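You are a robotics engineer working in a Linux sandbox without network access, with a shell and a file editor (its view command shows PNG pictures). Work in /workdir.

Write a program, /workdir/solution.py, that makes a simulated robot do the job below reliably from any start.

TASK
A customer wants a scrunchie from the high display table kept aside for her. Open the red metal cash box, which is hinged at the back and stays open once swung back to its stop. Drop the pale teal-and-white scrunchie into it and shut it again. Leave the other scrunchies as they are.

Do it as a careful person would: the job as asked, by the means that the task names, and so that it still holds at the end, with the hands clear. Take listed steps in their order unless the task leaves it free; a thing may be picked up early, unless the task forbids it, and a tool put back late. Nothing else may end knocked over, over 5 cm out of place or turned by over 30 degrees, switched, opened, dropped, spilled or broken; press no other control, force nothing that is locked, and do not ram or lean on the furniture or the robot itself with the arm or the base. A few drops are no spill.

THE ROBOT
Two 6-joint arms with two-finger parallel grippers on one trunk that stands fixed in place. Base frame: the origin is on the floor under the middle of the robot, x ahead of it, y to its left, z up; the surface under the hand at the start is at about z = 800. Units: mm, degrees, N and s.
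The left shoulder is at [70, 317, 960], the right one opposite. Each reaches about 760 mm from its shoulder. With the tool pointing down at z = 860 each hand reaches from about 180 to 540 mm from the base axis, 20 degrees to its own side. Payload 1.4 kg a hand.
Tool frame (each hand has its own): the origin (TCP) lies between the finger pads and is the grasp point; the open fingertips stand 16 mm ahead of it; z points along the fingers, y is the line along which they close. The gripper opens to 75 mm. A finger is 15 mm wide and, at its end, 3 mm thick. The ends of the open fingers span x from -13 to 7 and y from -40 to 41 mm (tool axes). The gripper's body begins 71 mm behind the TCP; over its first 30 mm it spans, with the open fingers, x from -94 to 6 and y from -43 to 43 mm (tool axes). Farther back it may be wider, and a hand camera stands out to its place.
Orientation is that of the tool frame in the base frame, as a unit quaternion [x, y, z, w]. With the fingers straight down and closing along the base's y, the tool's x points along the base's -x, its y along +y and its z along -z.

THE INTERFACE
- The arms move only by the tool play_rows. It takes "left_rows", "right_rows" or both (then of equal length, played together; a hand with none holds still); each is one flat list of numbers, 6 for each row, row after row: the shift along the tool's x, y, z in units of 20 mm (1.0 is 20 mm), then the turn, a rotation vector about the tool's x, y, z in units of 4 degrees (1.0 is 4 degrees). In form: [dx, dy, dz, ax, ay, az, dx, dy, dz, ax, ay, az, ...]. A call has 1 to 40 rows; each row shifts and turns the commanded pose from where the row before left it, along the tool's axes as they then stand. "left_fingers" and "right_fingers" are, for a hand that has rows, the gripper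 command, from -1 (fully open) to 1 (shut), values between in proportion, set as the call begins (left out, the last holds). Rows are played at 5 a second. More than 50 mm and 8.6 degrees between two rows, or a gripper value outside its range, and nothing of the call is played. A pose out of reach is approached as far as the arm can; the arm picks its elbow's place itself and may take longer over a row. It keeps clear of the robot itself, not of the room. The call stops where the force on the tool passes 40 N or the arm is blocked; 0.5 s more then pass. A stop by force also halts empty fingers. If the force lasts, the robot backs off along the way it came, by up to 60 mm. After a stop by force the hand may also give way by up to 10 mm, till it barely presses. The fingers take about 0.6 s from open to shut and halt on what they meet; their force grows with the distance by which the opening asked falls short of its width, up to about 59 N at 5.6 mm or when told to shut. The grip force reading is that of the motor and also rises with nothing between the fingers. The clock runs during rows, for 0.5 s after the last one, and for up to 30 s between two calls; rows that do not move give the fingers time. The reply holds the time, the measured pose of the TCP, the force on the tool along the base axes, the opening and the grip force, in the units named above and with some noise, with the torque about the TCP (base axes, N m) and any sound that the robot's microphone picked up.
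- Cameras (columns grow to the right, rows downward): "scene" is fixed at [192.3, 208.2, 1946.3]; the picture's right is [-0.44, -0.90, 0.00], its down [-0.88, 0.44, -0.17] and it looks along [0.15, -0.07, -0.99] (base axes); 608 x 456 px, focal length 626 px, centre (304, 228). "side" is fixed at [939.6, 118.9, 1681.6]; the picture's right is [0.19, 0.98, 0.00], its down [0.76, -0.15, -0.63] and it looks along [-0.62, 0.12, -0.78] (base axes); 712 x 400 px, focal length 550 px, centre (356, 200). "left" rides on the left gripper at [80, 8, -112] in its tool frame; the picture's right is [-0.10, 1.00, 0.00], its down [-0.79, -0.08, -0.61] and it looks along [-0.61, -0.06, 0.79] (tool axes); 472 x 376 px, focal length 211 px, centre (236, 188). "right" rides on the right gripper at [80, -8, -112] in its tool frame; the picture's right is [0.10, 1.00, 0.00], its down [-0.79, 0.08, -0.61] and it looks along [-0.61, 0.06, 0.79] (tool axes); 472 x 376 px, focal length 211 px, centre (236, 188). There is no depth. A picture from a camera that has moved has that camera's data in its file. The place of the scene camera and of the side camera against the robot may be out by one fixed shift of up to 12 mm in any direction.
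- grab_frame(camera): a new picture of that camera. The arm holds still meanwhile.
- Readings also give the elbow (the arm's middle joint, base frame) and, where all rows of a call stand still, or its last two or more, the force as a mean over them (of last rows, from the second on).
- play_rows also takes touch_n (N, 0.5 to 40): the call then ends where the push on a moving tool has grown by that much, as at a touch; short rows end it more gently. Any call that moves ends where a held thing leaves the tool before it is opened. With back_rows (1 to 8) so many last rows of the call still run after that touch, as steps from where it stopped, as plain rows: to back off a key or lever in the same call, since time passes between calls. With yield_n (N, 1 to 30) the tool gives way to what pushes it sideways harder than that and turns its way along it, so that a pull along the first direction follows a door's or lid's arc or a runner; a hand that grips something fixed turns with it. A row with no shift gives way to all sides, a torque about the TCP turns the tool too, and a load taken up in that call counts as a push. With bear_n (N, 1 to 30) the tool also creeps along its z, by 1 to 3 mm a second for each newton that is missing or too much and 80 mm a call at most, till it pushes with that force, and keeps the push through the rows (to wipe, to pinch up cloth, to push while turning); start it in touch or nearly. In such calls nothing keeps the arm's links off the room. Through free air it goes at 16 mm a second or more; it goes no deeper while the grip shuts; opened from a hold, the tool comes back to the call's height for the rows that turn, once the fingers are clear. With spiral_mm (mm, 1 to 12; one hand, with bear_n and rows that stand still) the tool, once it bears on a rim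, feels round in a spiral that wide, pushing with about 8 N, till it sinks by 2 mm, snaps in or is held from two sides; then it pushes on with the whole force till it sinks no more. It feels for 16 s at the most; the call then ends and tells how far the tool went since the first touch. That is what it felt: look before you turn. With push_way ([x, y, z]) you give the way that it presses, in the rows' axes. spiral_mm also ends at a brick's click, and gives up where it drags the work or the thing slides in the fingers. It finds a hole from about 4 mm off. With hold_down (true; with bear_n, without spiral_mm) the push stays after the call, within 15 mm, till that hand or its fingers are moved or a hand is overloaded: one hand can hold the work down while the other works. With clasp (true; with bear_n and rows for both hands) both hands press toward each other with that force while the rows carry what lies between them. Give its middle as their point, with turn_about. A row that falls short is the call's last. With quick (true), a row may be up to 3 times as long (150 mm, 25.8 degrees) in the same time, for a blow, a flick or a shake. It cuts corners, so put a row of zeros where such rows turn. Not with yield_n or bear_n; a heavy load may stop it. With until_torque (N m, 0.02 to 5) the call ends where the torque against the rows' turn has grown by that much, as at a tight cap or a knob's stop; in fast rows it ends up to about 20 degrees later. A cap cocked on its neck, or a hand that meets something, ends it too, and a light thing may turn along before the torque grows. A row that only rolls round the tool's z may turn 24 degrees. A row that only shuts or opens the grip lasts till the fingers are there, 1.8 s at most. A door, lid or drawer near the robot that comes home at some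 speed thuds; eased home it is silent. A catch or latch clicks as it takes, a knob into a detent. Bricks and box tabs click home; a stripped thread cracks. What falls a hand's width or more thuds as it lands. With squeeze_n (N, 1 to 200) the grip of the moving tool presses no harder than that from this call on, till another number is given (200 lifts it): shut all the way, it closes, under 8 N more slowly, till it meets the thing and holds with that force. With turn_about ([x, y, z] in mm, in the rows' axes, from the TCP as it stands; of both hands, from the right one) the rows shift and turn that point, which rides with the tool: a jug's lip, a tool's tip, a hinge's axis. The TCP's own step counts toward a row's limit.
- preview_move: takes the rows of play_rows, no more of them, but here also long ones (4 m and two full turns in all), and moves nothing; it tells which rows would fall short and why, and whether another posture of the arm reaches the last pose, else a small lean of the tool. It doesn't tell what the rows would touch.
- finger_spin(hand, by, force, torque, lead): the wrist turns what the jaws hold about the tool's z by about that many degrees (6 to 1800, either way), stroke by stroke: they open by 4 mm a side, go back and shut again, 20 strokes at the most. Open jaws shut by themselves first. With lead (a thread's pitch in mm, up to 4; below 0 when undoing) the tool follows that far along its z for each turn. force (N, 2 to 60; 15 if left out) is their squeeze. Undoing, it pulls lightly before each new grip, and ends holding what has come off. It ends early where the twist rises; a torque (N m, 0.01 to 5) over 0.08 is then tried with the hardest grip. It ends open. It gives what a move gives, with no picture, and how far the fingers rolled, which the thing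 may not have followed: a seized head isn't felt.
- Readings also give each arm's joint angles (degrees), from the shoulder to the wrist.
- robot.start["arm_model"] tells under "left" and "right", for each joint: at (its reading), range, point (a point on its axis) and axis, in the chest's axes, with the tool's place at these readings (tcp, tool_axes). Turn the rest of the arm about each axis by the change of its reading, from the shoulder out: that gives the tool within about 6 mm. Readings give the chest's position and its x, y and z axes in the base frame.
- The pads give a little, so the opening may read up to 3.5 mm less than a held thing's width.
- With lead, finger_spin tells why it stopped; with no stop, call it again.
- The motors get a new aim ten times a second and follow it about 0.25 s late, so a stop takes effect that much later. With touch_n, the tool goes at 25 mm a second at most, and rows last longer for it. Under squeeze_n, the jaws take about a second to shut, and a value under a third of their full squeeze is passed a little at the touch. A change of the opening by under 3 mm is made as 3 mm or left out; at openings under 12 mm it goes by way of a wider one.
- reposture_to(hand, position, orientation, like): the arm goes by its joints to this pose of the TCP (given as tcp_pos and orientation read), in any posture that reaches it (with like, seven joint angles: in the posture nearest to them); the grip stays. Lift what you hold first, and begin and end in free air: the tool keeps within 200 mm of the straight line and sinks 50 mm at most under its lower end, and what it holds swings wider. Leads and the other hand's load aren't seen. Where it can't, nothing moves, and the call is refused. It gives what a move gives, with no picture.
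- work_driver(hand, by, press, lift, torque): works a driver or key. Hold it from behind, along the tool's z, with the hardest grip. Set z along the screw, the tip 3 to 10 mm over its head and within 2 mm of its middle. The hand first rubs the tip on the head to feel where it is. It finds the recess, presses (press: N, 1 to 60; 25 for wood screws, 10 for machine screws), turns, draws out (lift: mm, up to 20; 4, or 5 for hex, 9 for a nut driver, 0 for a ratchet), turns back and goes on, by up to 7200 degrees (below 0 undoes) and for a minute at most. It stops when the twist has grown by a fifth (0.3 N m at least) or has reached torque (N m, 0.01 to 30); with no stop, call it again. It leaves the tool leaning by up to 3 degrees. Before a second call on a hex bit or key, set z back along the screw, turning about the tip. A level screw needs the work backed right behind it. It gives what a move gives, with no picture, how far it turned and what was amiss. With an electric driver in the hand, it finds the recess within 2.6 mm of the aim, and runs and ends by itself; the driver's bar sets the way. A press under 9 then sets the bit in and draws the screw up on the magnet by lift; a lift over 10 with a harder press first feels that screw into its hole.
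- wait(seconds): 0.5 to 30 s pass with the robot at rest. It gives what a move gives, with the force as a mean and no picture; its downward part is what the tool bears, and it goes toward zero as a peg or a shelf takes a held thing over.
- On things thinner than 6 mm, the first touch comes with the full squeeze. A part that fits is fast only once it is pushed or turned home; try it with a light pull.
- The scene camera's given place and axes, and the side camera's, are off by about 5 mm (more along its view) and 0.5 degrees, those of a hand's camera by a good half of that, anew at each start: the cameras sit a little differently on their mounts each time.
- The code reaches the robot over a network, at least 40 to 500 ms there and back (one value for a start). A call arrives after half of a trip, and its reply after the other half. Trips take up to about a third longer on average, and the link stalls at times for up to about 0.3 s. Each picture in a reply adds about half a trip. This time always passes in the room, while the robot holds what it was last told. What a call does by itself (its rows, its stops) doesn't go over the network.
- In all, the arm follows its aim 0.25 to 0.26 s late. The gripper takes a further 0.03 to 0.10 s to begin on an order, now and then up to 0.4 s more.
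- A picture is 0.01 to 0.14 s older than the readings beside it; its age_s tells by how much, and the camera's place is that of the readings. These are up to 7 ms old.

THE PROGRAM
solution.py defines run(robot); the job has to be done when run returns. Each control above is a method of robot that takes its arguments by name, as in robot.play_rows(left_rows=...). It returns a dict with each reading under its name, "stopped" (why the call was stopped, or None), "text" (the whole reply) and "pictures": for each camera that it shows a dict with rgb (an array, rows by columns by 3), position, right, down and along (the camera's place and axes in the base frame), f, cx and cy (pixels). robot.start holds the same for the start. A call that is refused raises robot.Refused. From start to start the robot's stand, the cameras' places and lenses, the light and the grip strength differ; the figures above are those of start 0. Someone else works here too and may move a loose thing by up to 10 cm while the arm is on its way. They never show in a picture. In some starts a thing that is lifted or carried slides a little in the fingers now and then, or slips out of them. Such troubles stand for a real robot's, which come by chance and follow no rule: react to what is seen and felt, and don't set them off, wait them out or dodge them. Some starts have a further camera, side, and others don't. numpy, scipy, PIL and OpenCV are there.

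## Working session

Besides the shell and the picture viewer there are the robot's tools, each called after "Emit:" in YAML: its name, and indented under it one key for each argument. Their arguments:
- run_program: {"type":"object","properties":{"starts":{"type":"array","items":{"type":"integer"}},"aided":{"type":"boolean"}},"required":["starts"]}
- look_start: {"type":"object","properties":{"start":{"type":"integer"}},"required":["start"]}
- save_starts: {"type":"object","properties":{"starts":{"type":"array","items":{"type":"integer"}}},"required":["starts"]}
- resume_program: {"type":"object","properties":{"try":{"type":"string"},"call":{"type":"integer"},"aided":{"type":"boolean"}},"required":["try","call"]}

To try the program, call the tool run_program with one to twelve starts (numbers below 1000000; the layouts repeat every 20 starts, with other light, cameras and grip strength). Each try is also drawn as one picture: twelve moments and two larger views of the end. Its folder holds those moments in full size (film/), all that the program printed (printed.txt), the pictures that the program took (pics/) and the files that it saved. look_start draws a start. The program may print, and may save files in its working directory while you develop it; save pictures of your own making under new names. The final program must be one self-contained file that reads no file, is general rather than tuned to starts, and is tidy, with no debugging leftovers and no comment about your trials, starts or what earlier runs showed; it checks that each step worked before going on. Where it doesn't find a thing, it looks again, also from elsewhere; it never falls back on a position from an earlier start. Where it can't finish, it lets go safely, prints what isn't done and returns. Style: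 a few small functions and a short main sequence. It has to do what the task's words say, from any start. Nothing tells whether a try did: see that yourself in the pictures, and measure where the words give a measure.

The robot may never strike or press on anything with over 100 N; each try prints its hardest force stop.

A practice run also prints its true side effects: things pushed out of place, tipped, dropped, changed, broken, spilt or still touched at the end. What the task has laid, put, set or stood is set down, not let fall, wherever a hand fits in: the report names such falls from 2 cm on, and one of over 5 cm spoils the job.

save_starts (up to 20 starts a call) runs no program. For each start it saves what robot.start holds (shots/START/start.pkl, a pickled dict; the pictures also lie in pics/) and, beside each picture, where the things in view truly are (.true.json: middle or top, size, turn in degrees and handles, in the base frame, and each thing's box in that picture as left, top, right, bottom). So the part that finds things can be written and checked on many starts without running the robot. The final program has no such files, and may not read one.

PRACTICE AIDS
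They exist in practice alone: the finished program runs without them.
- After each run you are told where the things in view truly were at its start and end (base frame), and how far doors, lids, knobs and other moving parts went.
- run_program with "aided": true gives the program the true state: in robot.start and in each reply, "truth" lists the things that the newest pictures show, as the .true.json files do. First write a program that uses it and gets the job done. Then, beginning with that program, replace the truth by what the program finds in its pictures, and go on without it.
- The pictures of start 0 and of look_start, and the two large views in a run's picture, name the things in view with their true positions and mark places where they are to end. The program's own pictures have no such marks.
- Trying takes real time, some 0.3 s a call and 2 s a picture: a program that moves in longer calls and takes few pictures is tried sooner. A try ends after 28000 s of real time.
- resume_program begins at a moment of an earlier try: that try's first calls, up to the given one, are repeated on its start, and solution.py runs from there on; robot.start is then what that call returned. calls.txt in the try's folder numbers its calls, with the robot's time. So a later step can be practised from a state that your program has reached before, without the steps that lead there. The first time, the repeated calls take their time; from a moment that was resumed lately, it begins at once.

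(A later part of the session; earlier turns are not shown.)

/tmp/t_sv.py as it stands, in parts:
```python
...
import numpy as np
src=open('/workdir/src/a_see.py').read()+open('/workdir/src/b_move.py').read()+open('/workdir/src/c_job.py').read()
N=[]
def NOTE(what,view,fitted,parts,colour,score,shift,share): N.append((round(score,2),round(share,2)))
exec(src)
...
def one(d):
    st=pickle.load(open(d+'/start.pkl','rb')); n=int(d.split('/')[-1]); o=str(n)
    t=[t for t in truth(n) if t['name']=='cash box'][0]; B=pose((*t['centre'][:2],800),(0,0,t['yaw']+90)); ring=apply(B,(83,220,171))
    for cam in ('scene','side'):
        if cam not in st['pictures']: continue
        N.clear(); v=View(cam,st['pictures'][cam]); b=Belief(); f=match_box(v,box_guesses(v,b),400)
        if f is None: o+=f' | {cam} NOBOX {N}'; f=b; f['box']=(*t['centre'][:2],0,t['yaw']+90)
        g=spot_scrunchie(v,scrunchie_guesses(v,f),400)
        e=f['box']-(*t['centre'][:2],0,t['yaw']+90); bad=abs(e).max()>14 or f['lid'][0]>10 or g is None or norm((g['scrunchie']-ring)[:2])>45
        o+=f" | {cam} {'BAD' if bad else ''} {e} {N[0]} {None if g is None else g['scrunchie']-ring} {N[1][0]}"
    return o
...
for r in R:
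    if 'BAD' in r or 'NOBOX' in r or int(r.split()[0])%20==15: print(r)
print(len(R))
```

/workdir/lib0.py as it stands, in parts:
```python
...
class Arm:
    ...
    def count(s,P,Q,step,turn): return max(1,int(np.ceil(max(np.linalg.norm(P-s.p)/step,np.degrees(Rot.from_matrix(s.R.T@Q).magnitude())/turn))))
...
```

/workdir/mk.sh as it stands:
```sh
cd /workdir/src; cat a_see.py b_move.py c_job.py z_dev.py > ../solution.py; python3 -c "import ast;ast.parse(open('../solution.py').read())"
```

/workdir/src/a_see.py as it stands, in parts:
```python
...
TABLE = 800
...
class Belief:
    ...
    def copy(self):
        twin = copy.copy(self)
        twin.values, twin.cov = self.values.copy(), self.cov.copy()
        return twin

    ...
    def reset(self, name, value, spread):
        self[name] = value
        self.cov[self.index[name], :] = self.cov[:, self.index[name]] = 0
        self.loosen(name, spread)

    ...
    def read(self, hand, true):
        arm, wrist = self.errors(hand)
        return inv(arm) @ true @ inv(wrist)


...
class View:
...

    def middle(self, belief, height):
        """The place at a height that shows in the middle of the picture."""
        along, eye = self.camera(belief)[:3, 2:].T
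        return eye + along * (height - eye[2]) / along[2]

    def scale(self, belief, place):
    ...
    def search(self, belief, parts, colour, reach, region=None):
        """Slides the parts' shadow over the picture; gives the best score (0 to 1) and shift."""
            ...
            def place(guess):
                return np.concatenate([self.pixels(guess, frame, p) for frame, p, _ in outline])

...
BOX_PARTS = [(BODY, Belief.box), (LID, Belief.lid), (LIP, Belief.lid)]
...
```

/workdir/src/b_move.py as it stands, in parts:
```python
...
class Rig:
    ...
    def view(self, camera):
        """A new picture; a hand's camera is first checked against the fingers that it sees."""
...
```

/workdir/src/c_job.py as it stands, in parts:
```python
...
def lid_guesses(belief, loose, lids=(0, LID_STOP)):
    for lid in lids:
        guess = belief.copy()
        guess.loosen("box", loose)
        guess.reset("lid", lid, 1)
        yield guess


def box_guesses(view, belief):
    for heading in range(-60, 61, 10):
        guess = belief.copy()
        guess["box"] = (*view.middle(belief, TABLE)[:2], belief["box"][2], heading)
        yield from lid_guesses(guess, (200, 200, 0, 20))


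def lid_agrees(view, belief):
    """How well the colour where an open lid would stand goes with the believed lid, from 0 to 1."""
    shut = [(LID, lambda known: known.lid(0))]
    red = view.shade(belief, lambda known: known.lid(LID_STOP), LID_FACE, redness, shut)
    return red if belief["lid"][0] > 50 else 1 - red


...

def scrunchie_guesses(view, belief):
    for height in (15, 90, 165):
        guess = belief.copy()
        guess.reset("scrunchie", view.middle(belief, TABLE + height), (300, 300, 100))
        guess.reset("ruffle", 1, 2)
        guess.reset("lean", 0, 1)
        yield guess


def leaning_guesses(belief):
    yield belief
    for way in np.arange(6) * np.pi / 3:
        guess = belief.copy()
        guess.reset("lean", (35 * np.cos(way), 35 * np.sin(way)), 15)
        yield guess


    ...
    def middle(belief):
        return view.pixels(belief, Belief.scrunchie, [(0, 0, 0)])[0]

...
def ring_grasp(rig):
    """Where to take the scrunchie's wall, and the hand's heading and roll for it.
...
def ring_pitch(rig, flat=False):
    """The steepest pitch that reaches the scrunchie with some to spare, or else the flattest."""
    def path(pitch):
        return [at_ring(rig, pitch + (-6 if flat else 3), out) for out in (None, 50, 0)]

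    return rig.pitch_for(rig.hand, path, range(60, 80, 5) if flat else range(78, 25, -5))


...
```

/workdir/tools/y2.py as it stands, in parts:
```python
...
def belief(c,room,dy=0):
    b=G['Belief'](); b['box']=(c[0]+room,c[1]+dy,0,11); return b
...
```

```bash
cd /workdir/src; python3 - <<'E'
def sub(s,a,b,n=1):
    assert s.count(a)==n,(a,s.count(a))
    return s.replace(a,b)
s=open('a_see.py').read()
s=sub(s,'''    def middle(self, belief, height):
        """The place at a height that shows in the middle of the picture."""
        along, eye = self.camera(belief)[:3, 2:].T
        return eye + along * (height - eye[2]) / along[2]
''','''    def place(self, belief, height, shift=(0, 0)):
        """The place at a height that shows so many pixels from the picture's middle."""
        camera = self.camera(belief)
        eye, ray = camera[:3, 3], camera[:3, :3] @ (*shift, self.focal)
        return eye + ray * (height - eye[2]) / ray[2]
''')
open('a_see.py','w').write(s)
s=open('c_job.py').read()
a=s.index("def box_guesses("); b=s.index("def lid_agrees(")
s=s[:a]+'''def box_guesses(view, belief):
    """Boxes of every heading, about where the view shows a red patch of their size."""
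    def placed(shift, heading):
        guess = belief.copy()
        guess["box"] = (*view.place(belief, TABLE + 40, shift)[:2], belief["box"][2], heading)
        return guess

    _, patch = view.search(placed((0, 0), 0), BOX_PARTS, redness, 400)
    for heading in range(-60, 61, 10):
        yield from lid_guesses(placed(patch, heading), (200, 200, 0, 20))


'''+s[b:]
a=s.index("def scrunchie_guesses("); b=s.index("def leaning_guesses(")
s=s[:a]+'''def scrunchie_guesses(view, belief):
    guess = belief.copy()
    guess.reset("scrunchie", view.place(belief, TABLE + 150), (300, 300, 100))
    guess.reset("ruffle", 1, 2)
    guess.reset("lean", 0, 1)
    return [guess]


'''+s[b:]
open('c_job.py','w').write(s)
E
python3 - <<'E'
s=open('/tmp/t_sv.py').read()
s=s.replace("N.append((round(score,2),round(share,2)))","N.append((round(score,2),round(float(share),2)))")
s=s.replace("bad=abs(e).max()>14 or f['lid'][0]>10 or g is None or norm((g['scrunchie']-ring)[:2])>45","bad=abs(e).max()>(32 if cam=='scene' else 50) or abs(e[3])>6 or f['lid'][0]>10 or g is None or norm((g['scrunchie']-ring)[:2])>70")
s=s.replace("""        o+=f" | {cam} {'BAD' if bad else ''} {e} {N[0]} {None if g is None else g['scrunchie']-ring} {N[1][0]}\"""","""        if bad: o+=f" | {cam} BAD {e} {N[0]} {None if g is None else g['scrunchie']-ring} {N[1][0]}\"""")
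s=s.replace(" or int(r.split()[0])%20==15","")
open('/tmp/t_sv.py','w').write(s)
E
OMP_NUM_THREADS=1 python3 /tmp/t_sv.py
```

```text
0 | side BAD [16. 10.  2.  0.] (0.7, 0.67) [ 14.  10. -17.] 0.8
1 | side BAD [16. -6.  1. -1.] (0.73, 0.56) [  4. -10. -26.] 0.69
6 | side BAD [ 14. -24.   1.  -1.] (0.79, 0.71) [ 11. -24. -25.] 0.81
10 | side BAD [23. -0.  0.  0.] (0.75, 0.76) [ 20.  -1. -20.] 0.95
13 | side BAD [-19.   3.   1.   0.] (0.73, 0.63) [-29.  -2. -30.] 0.92
17 | side BAD [ 24. -22.   2.  -2.] (0.73, 0.71) [ 14. -23. -26.] 0.96
19 | side BAD [-6. 25.  0.  1.] (0.82, 0.7) [-11.  26. -19.] 0.84
26 | side BAD [-11.  -8.  -1.   0.] (0.58, 0.7) [-25. -75. -50.] 0.56
30 | side BAD [-30.  10.   1.   0.] (0.68, 0.54) [-40.   3. -30.] 0.91
31 | side BAD [-24. -18.  -1.  -1.] (0.82, 0.76) [-26. -18. -23.] 1.06
55 | side BAD [-109.  -44.   -4.   88.] (0.52, 0.41) [-627.   16.   39.] 0.73
155 | side BAD [-7. -5.  0.  0.] (0.73, 0.81) [-81.  18. -39.] 0.98
175 | side BAD [-35. -31.  -4.  -0.] (0.68, 0.54) [-50. -68. -46.] 0.5
1000 | side BAD [11.  6.  1.  0.] (0.76, 0.72) [ 13.   5. -19.] 1.03
1007 | side BAD [  5. -63.  -5.   0.] (0.61, 0.63) [ -11. -122.  -51.] 0.36
1010 | side BAD [ 6. 12.  1.  2.] (0.78, 0.55) [  6.  11. -21.] 0.96
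1011 | side BAD [-39.  -8.   1.  -0.] (0.82, 0.72) [-32.  -8. -17.] 0.88
1016 | side BAD [  3. -55.  -3.   3.] (0.6, 0.55) [ 20. -45. -17.] 1.05
1017 | side BAD [-0. -3.  1. -0.] (0.79, 0.76) [-15.   1. -26.] 0.72
1018 | side BAD [-7. -5.  1.  1.] (0.8, 0.76) [-20.  -4. -27.] 0.97
1019 | side BAD [18. -9.  1. -0.] (0.71, 0.7) [ -1. -15. -27.] 0.86
2000 | side BAD [ 19. -20.   1.  -1.] (0.76, 0.77) [ 14. -24. -26.] 0.64
2007 | side BAD [-34.   0.   1.  -0.] (0.82, 0.68) [-29. -12. -17.] 0.94
2016 | side BAD [-26.  -3.   1.   0.] (0.83, 0.72) [-17.  -7. -17.] 1.01
2018 | side BAD [ 23. -11.   1.  -5.] (0.67, 0.39) [  7.  -4. -24.] 0.92
4015 | side BAD [ -5. -12.  -1.   0.] (0.66, 0.72) [-76.   6. -45.] 0.93
78
```

```bash
cd /workdir; python3 - <<'E'
p='/workdir/src/c_job.py'; s=open(p).read()
a='''    pitch, (_, heading, roll), views = ring_pitch(rig), ring_grasp(rig), []
    for side in (50, -30):
'''
b='''    views = []
    for side in (50, -30):
        pitch, (_, heading, roll) = ring_pitch(rig), ring_grasp(rig)
'''
print(a in s)
E
python3 tools/final.py; sh mk.sh
```

```text
True
never used: {'run'}
undefined: set()
lines 1116 long: []
```

Emit:
run_program:
  starts: [55,75]
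  aided: true

```text
start 55: the program ran to its end; ended at 161 s after 119 calls; force stops 0; side effects: none; picture: runs/068_start55/film.png
truly, at the start (base frame, mm): scrunchie middle [736.0, -116.0, 971.0], turned -55.0 degrees; cash box middle [545.0, -251.0, 826.0], turned -124.0 degrees; cash box lid middle [543.0, -250.0, 876.0], turned to -0.0 degrees (shut 0.0, open 105.0); quilted handbag middle [410.0, -425.0, 880.0], turned 55.0 degrees; woven shoulder bag middle [366.0, -400.0, 1072.0], turned 55.0 degrees; zip pouch middle [288.0, -572.0, 857.0], turned 55.0 degrees; scrunchie middle [729.0, -69.0, 943.0], turned -155.0 degrees; scrunchie middle [777.0, -163.0, 943.0], turned 55.0 degrees; sweater on a hanger middle [737.0, 559.0, 941.0], turned 41.0 degrees; pedestal tray middle [796.0, -91.0, 873.0], turned 55.0 degrees; sweater on a hanger middle [767.0, 525.0, 941.0], turned 41.0 degrees; sweater on a hanger middle [797.0, 490.0, 941.0], turned 41.0 degrees; visor middle [451.0, -673.0, 836.0], turned 51.0 degrees
truly, at the end (base frame, mm): scrunchie middle [576.0, -248.0, 817.0], turned -112.0 degrees; cash box middle [542.0, -250.0, 826.0], turned -122.0 degrees; woven shoulder bag middle [366.0, -400.0, 1072.0], turned 55.0 degrees; quilted handbag middle [409.0, -426.0, 880.0], turned 55.0 degrees; trucker cap middle [426.0, -410.0, 1292.0], turned 65.0 degrees; cash box lid middle [540.0, -249.0, 876.0], turned to -0.0 degrees (shut 0.0, open 105.0); zip pouch middle [288.0, -572.0, 857.0], turned 55.0 degrees
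truly, parts that move: cash box lid turns from 0 (shut) to 105 (open) degrees: -0 at the start, -0 to 105 on the way, -0 at the end
Done.

start 75: the program ran to its end; ended at 212 s after 140 calls; force stops 0; side effects: none; picture: runs/068_start75/film.png
truly, at the start (base frame, mm): scrunchie middle [736.0, -116.0, 971.0], turned -55.0 degrees; cash box middle [545.0, -251.0, 826.0], turned -124.0 degrees; cash box lid middle [543.0, -250.0, 876.0], turned to -0.0 degrees (shut 0.0, open 105.0); quilted handbag middle [410.0, -425.0, 880.0], turned 55.0 degrees; woven shoulder bag middle [366.0, -400.0, 1072.0], turned 55.0 degrees; zip pouch middle [288.0, -572.0, 857.0], turned 55.0 degrees; scrunchie middle [729.0, -69.0, 943.0], turned -155.0 degrees; scrunchie middle [777.0, -163.0, 943.0], turned 55.0 degrees; sweater on a hanger middle [737.0, 559.0, 941.0], turned 41.0 degrees; pedestal tray middle [796.0, -91.0, 873.0], turned 55.0 degrees; sweater on a hanger middle [767.0, 525.0, 941.0], turned 41.0 degrees; sweater on a hanger middle [797.0, 490.0, 941.0], turned 41.0 degrees; visor middle [451.0, -673.0, 836.0], turned 51.0 degrees
truly, at the end (base frame, mm): scrunchie middle [576.0, -249.0, 817.0], turned -108.0 degrees; cash box middle [547.0, -250.0, 826.0], turned -126.0 degrees; woven shoulder bag middle [366.0, -400.0, 1072.0], turned 55.0 degrees; quilted handbag middle [410.0, -425.0, 880.0], turned 55.0 degrees; trucker cap middle [426.0, -410.0, 1292.0], turned 65.0 degrees; zip pouch middle [288.0, -572.0, 857.0], turned 55.0 degrees; cash box lid middle [545.0, -249.0, 876.0], turned to -0.0 degrees (shut 0.0, open 105.0)
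truly, parts that move: cash box lid turns from 0 (shut) to 105 (open) degrees: -0 at the start, -0 to 105 on the way, -0 at the end
Done.
```

```bash
cd /workdir; for n in 55 75; do echo "=== $n"; grep -v "fall short" runs/068_start$n/out.txt | sed -E 's/ +/ /g; s/\[ /[/g' | cut -c1-175; done | awk '!/^ fit/ || /scr/'
```

```text
=== 55
TRY open the cash box
servo [3.6 0.7 -0.8] [0. 0. 0.]
pinch 69.8 [-84.1 -0.1 55.8]
tilt [7. -2.3 -2.9] r [-90.4 -0.2 84.9] F[-4.1 -6.6 -3.9] w69.8 box [-0. 0. 1.] 0.0 0 lid 10.6
foot True 10.6
foot True 10.6
foot True 15.5
slide [-2.1 1.2] -0.4 r [-85. -0. 101.2] F[3.3 6.8 -1.5] w69.6 box [0. 0. 1.] 0.0 0 lid 15.5
 ! 47 the right forearm leant on something, up to 20 N
 ! 48 the right forearm leant on something, up to 20 N
swing [74, 50, 42] r [112.2 -3.6 224.4] F[-17.3 -11.8 -7.9] w69.6 box [0. 0. 1.] 1.0 0 lid 98.7
 ! 49 the right forearm leant on something, up to 21 N
 ! 50 the right forearm leant on something, up to 9 N
 ! 51 the right forearm leant on something, up to 5 N
TRY put the teal scrunchie into it
 fit6 scr scene 0.65 [-140 16] sh 0.00 [1.] lean [0. 0.]/1 err [5.2 -3.3 -16.7]
 fit7 scr side 1.19 [8 -16] sh 0.00 [1.] lean [0. 0.]/1 err [-2.7 2.4 8.2]
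 fit8 scr right 0.79 [-28 -16] sh 0.00 [1.] lean [0. 0.]/1 err [5. 1.1 15.4]
 fit9 scr right 0.76 [-4 -12] sh 0.00 [1.] lean [0. 0.]/1 err [9. 0.2 16.4]
 fit10 scr right 0.97 0.94 0.88 0.44 0.37 0.91 0.91 0.91 sh 0.94 [3.5] lean [-0.2 -1. ]/1 err [7.6 -4.6 14.3]
pitch 38
 fit11 scr right 1.00 0.86 sh 0.86 [3.1] lean [-0.3 -0.8]/1 err [6.7 -3.7 13. ]
servo [-0.2 1.6 -2.3] [0. 0. 0.]
down [0.8 5.3 0.5] [-8.6 -3. -1.4]
grip 16.0
laid r [2.6 23.1 46.3] F[-0.8 -1.1 1.2] w14.0 box [0. 0. 1.] 1.0 0 lid 105.0
in box 0.163 0.001
TRY shut the cash box
caged 45 61 r [150.4 65.2 179.1] F[-6.5 -6.4 -2.6] w62.0 box [0. 0. 1.] 1.0 0 lid 105.0
tipped r [51.6 62.5 177.5] F[-3.9 -5.6 -3.6] w62.0 box [0. 0. 1.] 1.0 0 lid 74.7
low r [-49.2 59.4 81.7] F[1.1 2.1 0.4] w62.2 box [0. 0. 0.] 1.0 0 lid 7.9
down r [-50.3 58.9 77. ] F[-0.4 -0.9 1.7] w62.6 box [0. 0. 0.] 1.0 0 lid 5.9
 ! 114 heard: click
end r [-72.8 18.7 184.4] F[3.1 5.6 1.8] w74.6 box [-3.1 -0.8 0. ] 2.0 0 lid -0.0
=== 75
TRY open the cash box
servo [4. -0.2 -2.2] [0. 0. 0.]
pinch 69.9 [-85.4 -0.5 54.4]
tilt [6.1 -1.3 6.5] r [-87.7 -0.1 77. ] F[-2.6 -4.7 -8.6] w69.9 box [0. 0. 11.] 0.0 8 lid 0.2
tilt [3.5 -2.4 1.3] r [-86.5 2.3 82.1] F[-4.7 -7.3 -7.9] w69.9 box [0.9 0.6 14. ] -1.0 10 lid 0.1
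foot False 0.1
servo [-0.3 -3.4 -8.5] [0. 0. 0.]
servo [0.1 1.4 -0.9] [-2.3 -1.1 -5.4]
stem3 25 r [-92. 0.2 52.4] F[-0.1 -4.1 -5.5] w69.9 h-2p56 l [-74.4 3.6 17.3] F[-9.9 1.5 5.4] w51.6 h-22p14 box [-2.5 0. 13.8] -1.0 11 lid 0.1
pull 10 7.0 50 r [-96.6 2.3 51.6] F[11.7 2.2 -5.9] w69.9 h-1p56 l [-74.1 4.5 16.1] F[-11.5 1.3 6.6] w51.3 h-22p14 box [-2.5 0. 13.8] -1.0 11 lid 0.2
foot False 0.2
pull 16 8.3 60 r [-94.5 1.6 52. ] F[19.8 5.3 -5.8] w69.9 h-1p57 l [-69.8 2.2 15.5] F[-15.8 2.6 7.4] w50.7 h-22p14 box [-3.1 0.8 13.7] -1.0 10 lid 0.2
foot False 0.2
pull 22 9.6 71 r [-94.4 1.7 51.8] F[24.9 4.4 -7.8] w69.9 h-1p57 l [-67.2 1.1 14.8] F[-19.8 2.8 9.2] w50.4 h-22p14 box [-3.1 0.8 13.7] -1.0 10 lid 0.2
foot False 0.2
pull 23 10.9 72 r [-93.2 2.9 57.9] F[24.3 3.1 -6.1] w69.9 h0p56 l [-65.2 -0.7 14.6] F[-20.4 3.3 7.8] w49.8 h-22p14 box [3. 2.3 1.6] -2.0 0 lid 11.7
foot True 11.7
pull end r [-84.7 -3.3 55.3] F[2.4 -0.1 -0.4] w69.9 h-0p52 l [-63.9 -6.6 16.4] F[-2.6 0.6 -0.2] w51.9 h-22p11 box [3. 2.3 1.7] -2.0 0 lid 12.6
foot True 12.4
foot True 16.7
slide [-2. 0.4] 2.1 r [-84.4 -0. 103. ] F[2.9 4.9 -2.3] w69.9 box [2.4 1.8 1. ] -2.0 0 lid 16.7
 ! 69 the right forearm leant on something, up to 21 N
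 ! 69 stopped in row 37 (right hand): the held thing left the tool; the commanded pose is now the measured
swing [74, 46, 42] r [106.1 5.3 244.6] F[-2.6 -1.8 -0.9] w15.9 box [2.4 1.8 0. ] -2.0 0 lid 105.0
restate right [-2.2 1.4 -1.2] [0.1 0.2 -0.4]
TRY put the teal scrunchie into it
 fit9 scr scene 0.67 [-144 0] sh 0.00 [1.] lean [0. 0.]/1 err [4.9 -10.5 -15.9]
 fit10 scr side 0.79 [4 -12] sh 0.00 [1.] lean [0. 0.]/1 err [-1.5 -8.2 4.5]
 fit11 scr right 0.82 [-36 8] sh 0.00 [1.] lean [0. 0.]/1 err [5.4 -0.4 18.5]
 fit12 scr right 0.85 [0 -8] sh 0.00 [1.] lean [0. 0.]/1 err [7. -1.4 17.2]
 fit13 scr right 0.92 0.93 0.93 0.53 0.37 0.87 0.91 0.93 sh 0.93 [3.] lean [-1. -4.7]/1 err [5.1 -4.6 20.3]
pitch 38
 fit14 scr right 0.96 0.89 sh 0.89 [2.9] lean [-1.6 -2.6]/1 err [3.1 -4.6 18. ]
servo [-1.8 -0.1 -2.8] [0. 0. 0.]
down [1.3 5.3 0.6] [3.3 1.2 2. ]
grip 17.4
laid r [2.6 21.9 44.8] F[-1.2 -0.8 1.8] w13.5 box [2.4 1.8 -0. ] -2.0 0 lid 105.0
in box 0.171 0.001
TRY shut the cash box
 ! 130 the right forearm leant on something, up to 7 N
caged 50 61 r [147.8 65.3 171.3] F[6.7 6.5 2. ] w62.4 box [2.4 1.8 -0. ] -2.0 0 lid 105.0
 ! 131 the right forearm leant on something, up to 7 N
tipped r [52.6 63. 178.7] F[5.6 6.7 2.7] w62.4 box [2.4 1.8 1. ] -2.0 0 lid 75.7
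low r [-49.5 58.7 82.4] F[-0.6 0. -0.2] w62.7 box [2.4 1.8 1. ] -2.0 0 lid 8.2
down r [-51.3 57.5 75.2] F[-3.6 -6.3 0.4] w62.7 box [3.2 2.4 1. ] -2.0 0 lid 4.9
 ! 135 heard: click
end r [-72.8 15.8 183.4] F[1.8 3.4 0.9] w74.7 box [1. 2. -0.] -2.0 0 lid -0.0
```

View /workdir/runs/068_start75/film.png

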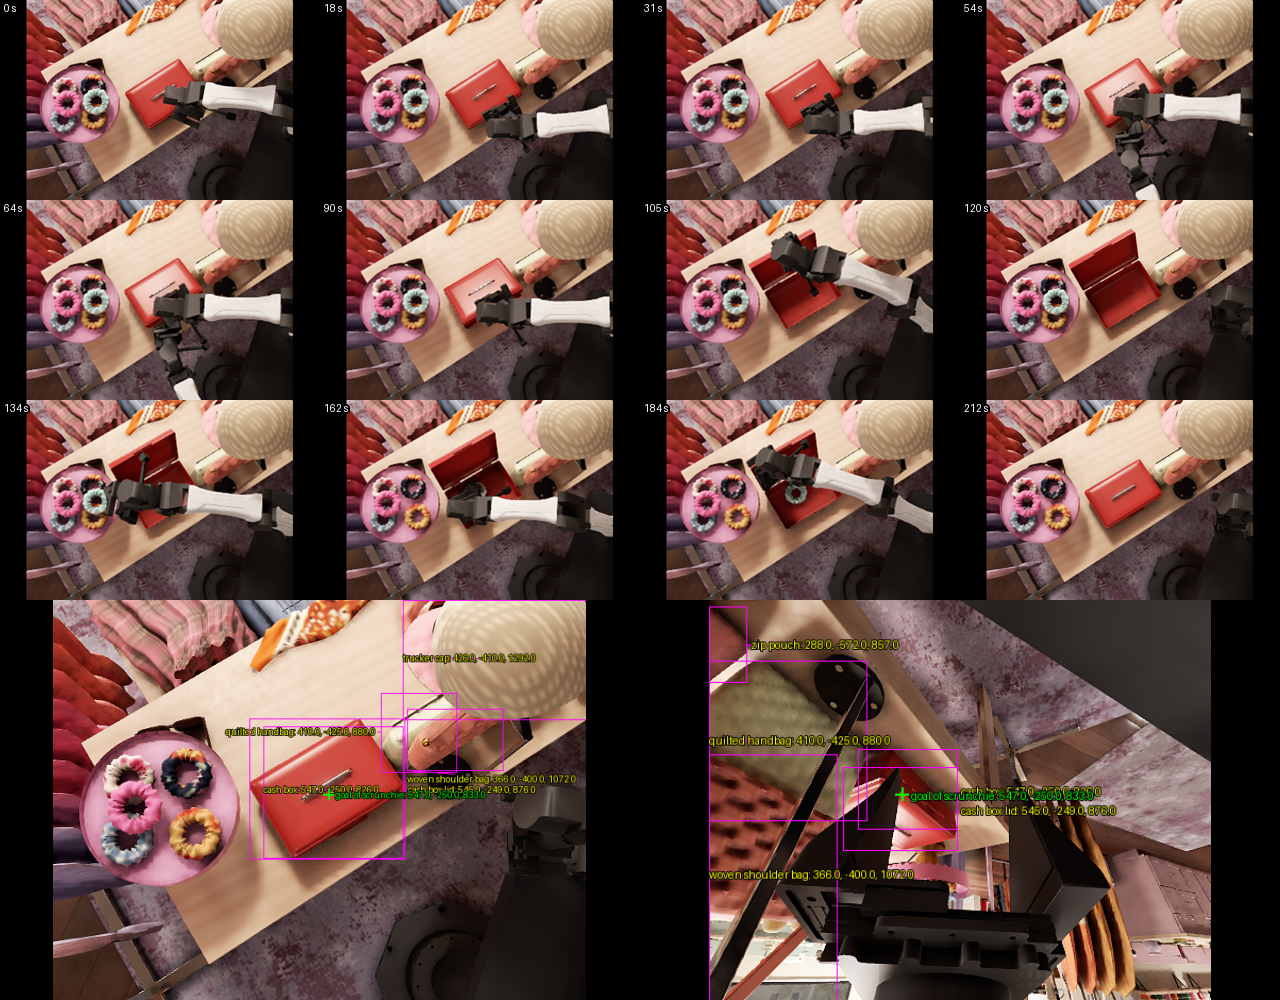

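```bash
cd /workdir; ls; wc -l src/*.py; cat src/a_see.py
```

```text
body.py
head.py
lib0.py
mk.sh
mkx.sh
pics
runs
shots
solution.py
src
start0
tools
view
   365 src/a_see.py
   337 src/a_see_v10.py
   348 src/a_see_v11.py
   354 src/a_see_v12.py
   359 src/a_see_v13.py
   356 src/a_see_v14.py
   356 src/a_see_v16.py
   358 src/a_see_v17.py
   158 src/b_move.py
   127 src/b_move_v13.py
   146 src/b_move_v14.py
   146 src/b_move_v16.py
   146 src/b_move_v17.py
   116 src/b_move_v8.py
   620 src/c_job.py
   204 src/c_job_v1.py
   488 src/c_job_v10.py
   517 src/c_job_v11.py
   525 src/c_job_v12.py
   561 src/c_job_v13.py
   572 src/c_job_v14.py
   579 src/c_job_v15.py
   579 src/c_job_v16.py
   579 src/c_job_v17.py
   207 src/c_job_v2.py
   397 src/c_job_v3.py
   432 src/c_job_v4.py
   470 src/c_job_v5.py
   465 src/c_job_v6.py
   467 src/c_job_v7.py
   482 src/c_job_v8.py
   485 src/c_job_v9.py
  1056 src/final_v17.py
    19 src/x_drop.py
    19 src/x_exp.py
    24 src/x_fric.py
    10 src/x_open.py
    27 src/x_probe.py
    53 src/z_dev.py
    53 src/z_dev_v17.py
 13562 total
"""Open the red cash box, put the teal scrunchie into it and shut it again.

Lengths are in mm, angles in degrees and poses are 4 x 4 matrices. The box's own frame has its
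origin under its middle, x toward the hinge, y to the left and z up.
"""
import copy
import re

import cv2
import numpy as np
from numpy.linalg import inv, norm
from scipy.spatial import ConvexHull
from scipy.spatial.transform import Rotation


# ---------------------------------------------------------------- geometry

def pose(shift=(0, 0, 0), turn=(0, 0, 0)):
    matrix = np.eye(4)
    matrix[:3, :3] = cv2.Rodrigues(np.radians(np.array(turn, float)))[0]
    matrix[:3, 3] = shift
    return matrix


def apply(matrix, points):
    return np.asarray(points, float) @ matrix[:3, :3].T + matrix[:3, 3]


def turn_about(point, turn):
    return pose(point, turn) @ pose(np.negative(point))


def turn_of(matrix):
    return Rotation.from_matrix(matrix[:3, :3]).as_rotvec(degrees=True)


def hand_pose(place, heading, pitch, roll=0, point=(0, 0, 0)):
    """The pose that puts a point of the tool at a place, pointing `pitch` below the horizon."""
    return (pose(place, (0, 0, heading)) @ pose(turn=(0, 90 + pitch, 0))
            @ pose(turn=(0, 0, roll)) @ pose(-np.array(point)))


class Solid:
    """A convex shape, given by its corners."""

    def __init__(self, corners):
        hull = ConvexHull(corners)
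        self.planes = hull.equations
        pairs = [(f, g, np.delete(hull.simplices[f], k)) for f, others in enumerate(hull.neighbors)
                 for k, g in enumerate(others) if f < g]
        self.faces = np.array([(f, g) for f, g, _ in pairs])
        self.ends = hull.points[[ends for _, _, ends in pairs]]

    def hit(self, eye, rays):
        """Which of the rays from the eye meet the shape."""
        slope = rays @ self.planes[:, :3].T + 1e-12
        reach = -(self.planes @ np.append(eye, 1)) / slope
        return np.where(slope < 0, reach, 0).max(-1) < np.where(slope > 0, reach, np.inf).min(-1)

    def outline(self, eye, step):
        """Points on the outline as seen from the eye, each with the way out of the shape."""
        facing = (self.planes @ np.append(eye, 1) > 0)[self.faces]
        points, outs = [], []
        for edge in np.flatnonzero(facing[:, 0] != facing[:, 1]):
            a, b = self.ends[edge]
            count = int(norm(b - a) / step + 0.7)
            out = np.cross(a - eye, b - a)
            out *= np.sign(out @ self.planes[self.faces[edge], :3].sum(0)) / norm(out)
            points += [a + (b - a) * (k + 0.5) / count for k in range(count)]
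            outs += [out] * count
        return np.reshape(points, (-1, 3)), np.reshape(outs, (-1, 3))


def shell(*levels):
    """A shape from level rectangles with cut corners: (height, half depth, half width, cut)."""
    return Solid([(sx * (depth - cx), sy * (width - cy), z) for z, depth, width, cut in levels
                  for sx in (-1, 1) for sy in (-1, 1) for cx, cy in ((cut, 0), (0, cut))])


def fingers(opening):
    """Tip and root of both fingers, in the tool frame."""
    waist = [(-26.5, 0, -14.5), (8, 0, -14.5), (8, 6.3, -14.5)]
    tip = [(-1.7, 0, 15.6), (-9.7, 0, 9.3), (-20.9, 0, -5.8), (8, 0, 15), (8, 0.9, 14.5), (8, 3.7, 0)]
    root = [(-41.2, 0, -37.5), (-51, 0, -53.2), (8, 0, -53.2), (8, 22.5, -53.2)]
    return [Solid((np.array(waist + piece) + (0, opening / 2, 0)) * (1, side, 1))
            for side in (1, -1) for piece in (tip, root)]


BODY = shell((0, 75.7, 115.8, 1.3), (53, 83.2, 125, 5.4))
LID = shell((53, 83.2, 125, 5.4), (76, 81.8, 122.9, 6), (81.4, 73.4, 110.4, 4))
LIP = Solid([(x, y, z) for x in (-89, -82) for y in (-35, 35) for z in (57, 65)])
LOCK = Solid([(x, 11 * np.cos(a), 31.7 + 11 * np.sin(a)) for a in np.arange(20) * np.pi / 10
              for x in (-81, -83)])
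HINGE = np.array([84.5, 0, 54])
HEEL = np.array([75.7, 0, 0])
LID_STOP = 105
LID_FACE = [(x, y, 70) for x in range(-60, 61, 20) for y in range(-100, 101, 20)]
BOX_FLOOR = [(x, y, 20) for x in range(-64, 65, 4) for y in range(-104, 105, 4)]
BOX_RIM = [(x, y, 52) for x in range(-82, 80, 4) for y in range(-118, 119, 4) if x == -82 or abs(y) == 118]
SCRUNCHIE = Solid([(r * np.cos(a), r * np.sin(a), z) for a in np.arange(20) * np.pi / 10
                   for r, z in ((34, -14), (44, -5), (44, 5), (34, 14))])
PALM = Solid([(x, y, z) for x in (-94, 16) for y in (-62, 62) for z in (-100, -53)])
CAMERA = Solid([(x, y, z) for x in (-80, 105) for y in (-34, 34) for z in (-170, -95)])
SURROUNDINGS = Solid([(x, y, z) for x in (-200, 360) for y in (-250, 520) for z in (0, 200)])  # of the box
TABLE = 800
MIDDLE = np.array([380, 200, 900])  # of the space that the hands work in


# ---------------------------------------------------------------- what is known

class Belief:
    """Best values and joint spread of where the things are and how far the robot's data are off."""

    SPREAD = {"box": (300, 300, 4, 40), "lid": (1,), "tilt": (0.05,),
              "scrunchie": (300, 300, 100), "ruffle": (2,), "lean": (1, 1),
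              "scene": (8, 8, 10, 0.5, 0.5, 0.5), "side": (8, 8, 10, 0.5, 0.5, 0.5),
              **{hand + part: spread for hand in ("left", "right") for part, spread in (
                  ("", (3, 3, 3, 0.3, 0.3, 0.3)), (" arm", (4, 4, 4, 1.2, 1.2, 1.2)),
                  (" wrist", (3, 3, 3, 2.5, 2.5, 2.5)))}}

    def __init__(self):
        ends = np.cumsum([len(spread) for spread in self.SPREAD.values()])
        self.index = {name: np.arange(end - len(spread), end)
                      for (name, spread), end in zip(self.SPREAD.items(), ends)}
        self.values = np.zeros(ends[-1])
        self["box"], self["scrunchie"] = (*MIDDLE[:2], 0, 0), MIDDLE
        self.cov = np.diag(np.concatenate(list(self.SPREAD.values())) ** 2.0)

    def __getitem__(self, name):
        return self.values[self.index[name]]

    def __setitem__(self, name, value):
        self.values[self.index[name]] = value

    def copy(self):
        twin = copy.copy(self)
        twin.values, twin.cov = self.values.copy(), self.cov.copy()
        return twin

    def loosen(self, name, spread):
        self.cov[self.index[name], self.index[name]] += np.square(spread)

    def reset(self, name, value, spread):
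        self[name] = value
        self.cov[self.index[name], :] = self.cov[:, self.index[name]] = 0
        self.loosen(name, spread)

    def fitted(self, prior, misfit, names, scale):
        """Robust Gauss-Newton steps from here that weigh `misfit` (pixels) against the prior."""
        result, firmness = self.copy(), inv(prior.cov)
        for _ in range(3):
            error = misfit(result)
            slopes = np.zeros((len(error), len(self.values)))
            for i in np.concatenate([self.index[name] for name in names]):
                result.values[i] += 0.01
                slopes[:, i] = (misfit(result) - error) / 0.01
                result.values[i] -= 0.01
            weights = min(1, 40 / len(error)) / (scale ** 2 + error ** 2)
            result.cov = inv(firmness + slopes.T * weights @ slopes)
            result.values -= result.cov @ (slopes.T @ (weights * error)
                                           + firmness @ (result.values - prior.values))
        return result

    def spot(self):
        x, y, z, heading = self["box"]
        return pose((x, y, TABLE + z), (0, 0, heading))

    def box(self):
        return self.spot() @ turn_about(HEEL, (0, self["tilt"][0], 0))

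    def lid(self, angle=None):
        angle = self["lid"][0] if angle is None else angle
        return self.box() @ turn_about(HINGE, (0, angle, 0))

    def scrunchie(self):
        size = 1 + self["ruffle"][0] / 100
        return pose(self["scrunchie"], (*self["lean"], 0)) @ np.diag([size, size, size, 1])

    def errors(self, hand):
        """The two poses between which a read tool pose is put to give the true one."""
        arm, wrist = self[hand + " arm"], self[hand + " wrist"]
        return pose(MIDDLE + arm[:3], arm[3:]) @ pose(-MIDDLE), pose(wrist[:3], wrist[3:])

    def true(self, hand, read):
        arm, wrist = self.errors(hand)
        return arm @ read @ wrist

    def read(self, hand, true):
        arm, wrist = self.errors(hand)
        return inv(arm) @ true @ inv(wrist)


# ---------------------------------------------------------------- seeing

def redness(rgb):
    r, g, b = np.moveaxis(np.log(rgb + 12), -1, 0)
    return np.clip((r - g - abs(g - b) - 0.1) / 0.5, 0, 1)


def plainness(rgb):
    return 1 - redness(rgb)


def tealness(rgb):
    """Weighted up, as teal makes only a part of the scrunchie's pattern."""
    r, g, b = np.moveaxis(np.log(rgb + 25), -1, 0)
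    return 2.5 * np.clip((g - r) / 0.1, 0, 1) * np.clip((g - b + 0.07) / 0.06, 0, 1) * (rgb[..., 1] > 45)


def paleness(rgb):
    """Teal and white alike, as against pink, yellow and dark; bare wood counts too."""
    r, g, b = np.moveaxis(np.log(rgb + 25), -1, 0)
    return (np.clip((0.14 + g - (r + b) / 2) / 0.08, 0, 1) * np.clip((0.42 - g + b) / 0.15, 0, 1)
            * np.clip((rgb[..., 1] - 30) / 40, 0, 1))


def darkness(rgb):
    return np.clip(5 - np.log(rgb.max(-1) + 25), 0, 1)


def camera_pose(picture):
    matrix = pose(picture["position"])
    axes = np.transpose([picture[axis] for axis in ("right", "down", "along")])
    matrix[:3, :3] = Rotation.from_matrix(axes).as_matrix()
    return matrix


class View:
    """A picture, and how things would show in it for a given belief."""

    def __init__(self, name, picture, arm=None, other=None):
        self.name, self.rgb = name, picture["rgb"].astype(np.float32)
        self.focal, self.centre = picture["f"], np.array([picture["cx"], picture["cy"]]) - 0.5
        self.read, self.arm = camera_pose(picture), arm
        self.unknowns, self.gripper = [name], []
        if arm:
            self.unknowns += [name + " arm", name + " wrist"]
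            self.gripper = [(solid, self.tool) for solid in fingers(arm.width) + [PALM]]
        if other:
            self.gripper += [(solid, lambda belief: belief.true(other.side, other.read))
                             for solid in fingers(other.width) + [PALM, CAMERA]]

    def tool(self, belief):
        return belief.true(self.name, self.read @ inv(self.arm.mount))

    def camera(self, belief):
        given = self.tool(belief) @ self.arm.mount if self.arm else self.read
        return given @ pose(belief[self.name][:3], belief[self.name][3:])

    def pixels(self, belief, frame, points):
        seen = apply(inv(self.camera(belief)) @ frame(belief), points)
        return self.centre + self.focal * seen[:, :2] / np.maximum(seen[:, 2:], 1)

    def place(self, belief, height, shift=(0, 0)):
        """The place at a height that shows so many pixels from the picture's middle."""
        camera = self.camera(belief)
        eye, ray = camera[:3, 3], camera[:3, :3] @ (*shift, self.focal)
        return eye + ray * (height - eye[2]) / ray[2]

    def scale(self, belief, place):
        """Pixels per mm at a place."""
        return self.focal / norm(place - self.camera(belief)[:3, 3])

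    def within(self, pixels):
        return np.all((pixels > 5) & (pixels < np.array(self.rgb.shape[1::-1]) - 6), axis=1)

    def shade(self, belief, frame, points, colour, hiders=()):
        """How much of a colour shows at those of the points that are in view, from 0 to 1."""
        at = self.pixels(belief, frame, points).astype(np.float32)
        seen = self.within(at) & ~self.covered(belief, [*self.gripper, *hiders], at)
        shades = colour(cv2.remap(self.rgb, at[None], None, cv2.INTER_LINEAR))[0]
        return (shades[seen].sum() + 0.1) / (seen.sum() + 0.2)

    def covered(self, belief, parts, pixels):
        rays = np.insert((pixels - self.centre) / self.focal, 2, 1, axis=-1)
        hit = np.zeros(pixels.shape[:-1], bool)
        for solid, frame in parts:
            eye = inv(frame(belief)) @ self.camera(belief)
            hit |= solid.hit(eye[:3, 3], rays @ eye[:3, :3].T)
        return hit

    def outline(self, belief, parts, blockers):
        """For each part, the points of the common outline that are in plain view, with normals."""
        found = []
        for part in parts:
            solid, frame = part
            eye = (inv(frame(belief)) @ self.camera(belief))[:3, 3]
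            points, outs = solid.outline(eye, max(2, 3 * norm(eye) / self.focal))
            at = self.pixels(belief, frame, points)
            normals = self.pixels(belief, frame, points + outs * 0.1) - at
            normals /= norm(normals, axis=1)[:, None] + 1e-9
            keep = self.within(at)
            others = [other for other in parts if other is not part] + blockers
            for margin, hiders in ((3, others), (0.3, others), (-3, blockers)):
                keep &= ~self.covered(belief, hiders, at + margin * normals)
            found.append((frame, points[keep], normals[keep]))
        return found

    def edges(self, colour, at, normals, reach):
        """Where the colour ends along each normal, in pixels from `at`; NaN where it does not."""
        steps = np.arange(-reach - 3, reach + 3.1, 0.5)
        grid = (at[:, None] + steps[:, None] * normals[:, None]).astype(np.float32)
        line = cv2.remap(self.rgb, grid, None, cv2.INTER_LINEAR, borderMode=cv2.BORDER_REPLICATE)
        shade = colour(line)
        drop = (shade[:, :-12] + shade[:, 2:-10] - shade[:, 10:-2] - shade[:, 12:]) / 2
        best = drop.argmax(1)
        window = line[np.arange(len(at))[:, None], best[:, None] + np.arange(13)]
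        inside, outside = window[:, :3].mean(1)[:, None], window[:, 10:].mean(1)[:, None]
        share = (((window[:, 2:11] - outside) * (inside - outside)).sum(2)
                 / (((inside - outside) ** 2).sum(2) + 1e-6))
        offset = steps[best + 2] - 0.25 + np.clip(share, 0, 1).sum(1) / 2
        return np.where(drop.max(1) > 0.3, offset, np.nan)

    def search(self, belief, parts, colour, reach, region=None):
        """Slides the parts' shadow over the picture; gives the best score (0 to 1) and shift."""
        cell = 4
        shade = cv2.resize(colour(self.rgb), None, fx=1 / cell, fy=1 / cell,
                           interpolation=cv2.INTER_AREA) * 2 - 1
        grid = np.moveaxis(np.indices(shade.shape)[::-1], 0, -1) * cell + (cell - 1) / 2
        shade[self.covered(belief, self.gripper, grid)] = 0
        if region:
            shade[~self.covered(belief, [region], grid)] = 0
        shadow = self.covered(belief, parts, grid).astype(np.float32)
        border = cv2.dilate(shadow, np.ones((5, 5))) - shadow
        if not shadow.any() or not border.any():
            return 0, np.zeros(2)
        pad = int(reach / cell)
        scores = cv2.matchTemplate(np.pad(shade, pad),
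                                   shadow / shadow.sum() - border / border.sum(), cv2.TM_CCORR)
        _, score, _, where = cv2.minMaxLoc(scores)
        return score / 2, (np.array(where) - pad) * cell

    def fit(self, prior, parts, colour, names, shift=(0, 0), reaches=(12, 7, 4, 3), grain=0.6, hiders=()):
        """Lays the parts' outline on the colour's edges; gives the belief and the share that fits."""
        blockers = [part for part in (*self.gripper, *hiders) if part not in parts]
        belief, share = prior, 0
        for reach in reaches:
            outline = self.outline(belief, parts, blockers)
            normals = np.concatenate([n for _, _, n in outline])

            def place(guess):
                return np.concatenate([self.pixels(guess, frame, p) for frame, p, _ in outline])

            if len(normals) < 12:
                return prior, 0
            at = place(belief) + shift
            offsets = self.edges(colour, at, normals, reach)
            good = np.isfinite(offsets)
            if good.sum() < 10:
                return prior, 0

            def misfit(guess):
                return (((place(guess) - at) * normals).sum(1) - offsets)[good]

            if np.any(shift):
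                belief = belief.fitted(prior, lambda guess: (place(guess) - at).ravel(),
                                       names + self.unknowns, 5)
            belief = belief.fitted(prior, misfit, names + self.unknowns, max(grain, reach / 5))
            share, shift = np.sum(abs(misfit(belief)) < 2.5 * grain) / len(good), (0, 0)
        return belief, share


BOX_PARTS = [(BODY, Belief.box), (LID, Belief.lid), (LIP, Belief.lid)]
LOCK_PARTS = [(LOCK, Belief.box)]
SCRUNCHIE_PARTS = [(SCRUNCHIE, Belief.scrunchie)]
```

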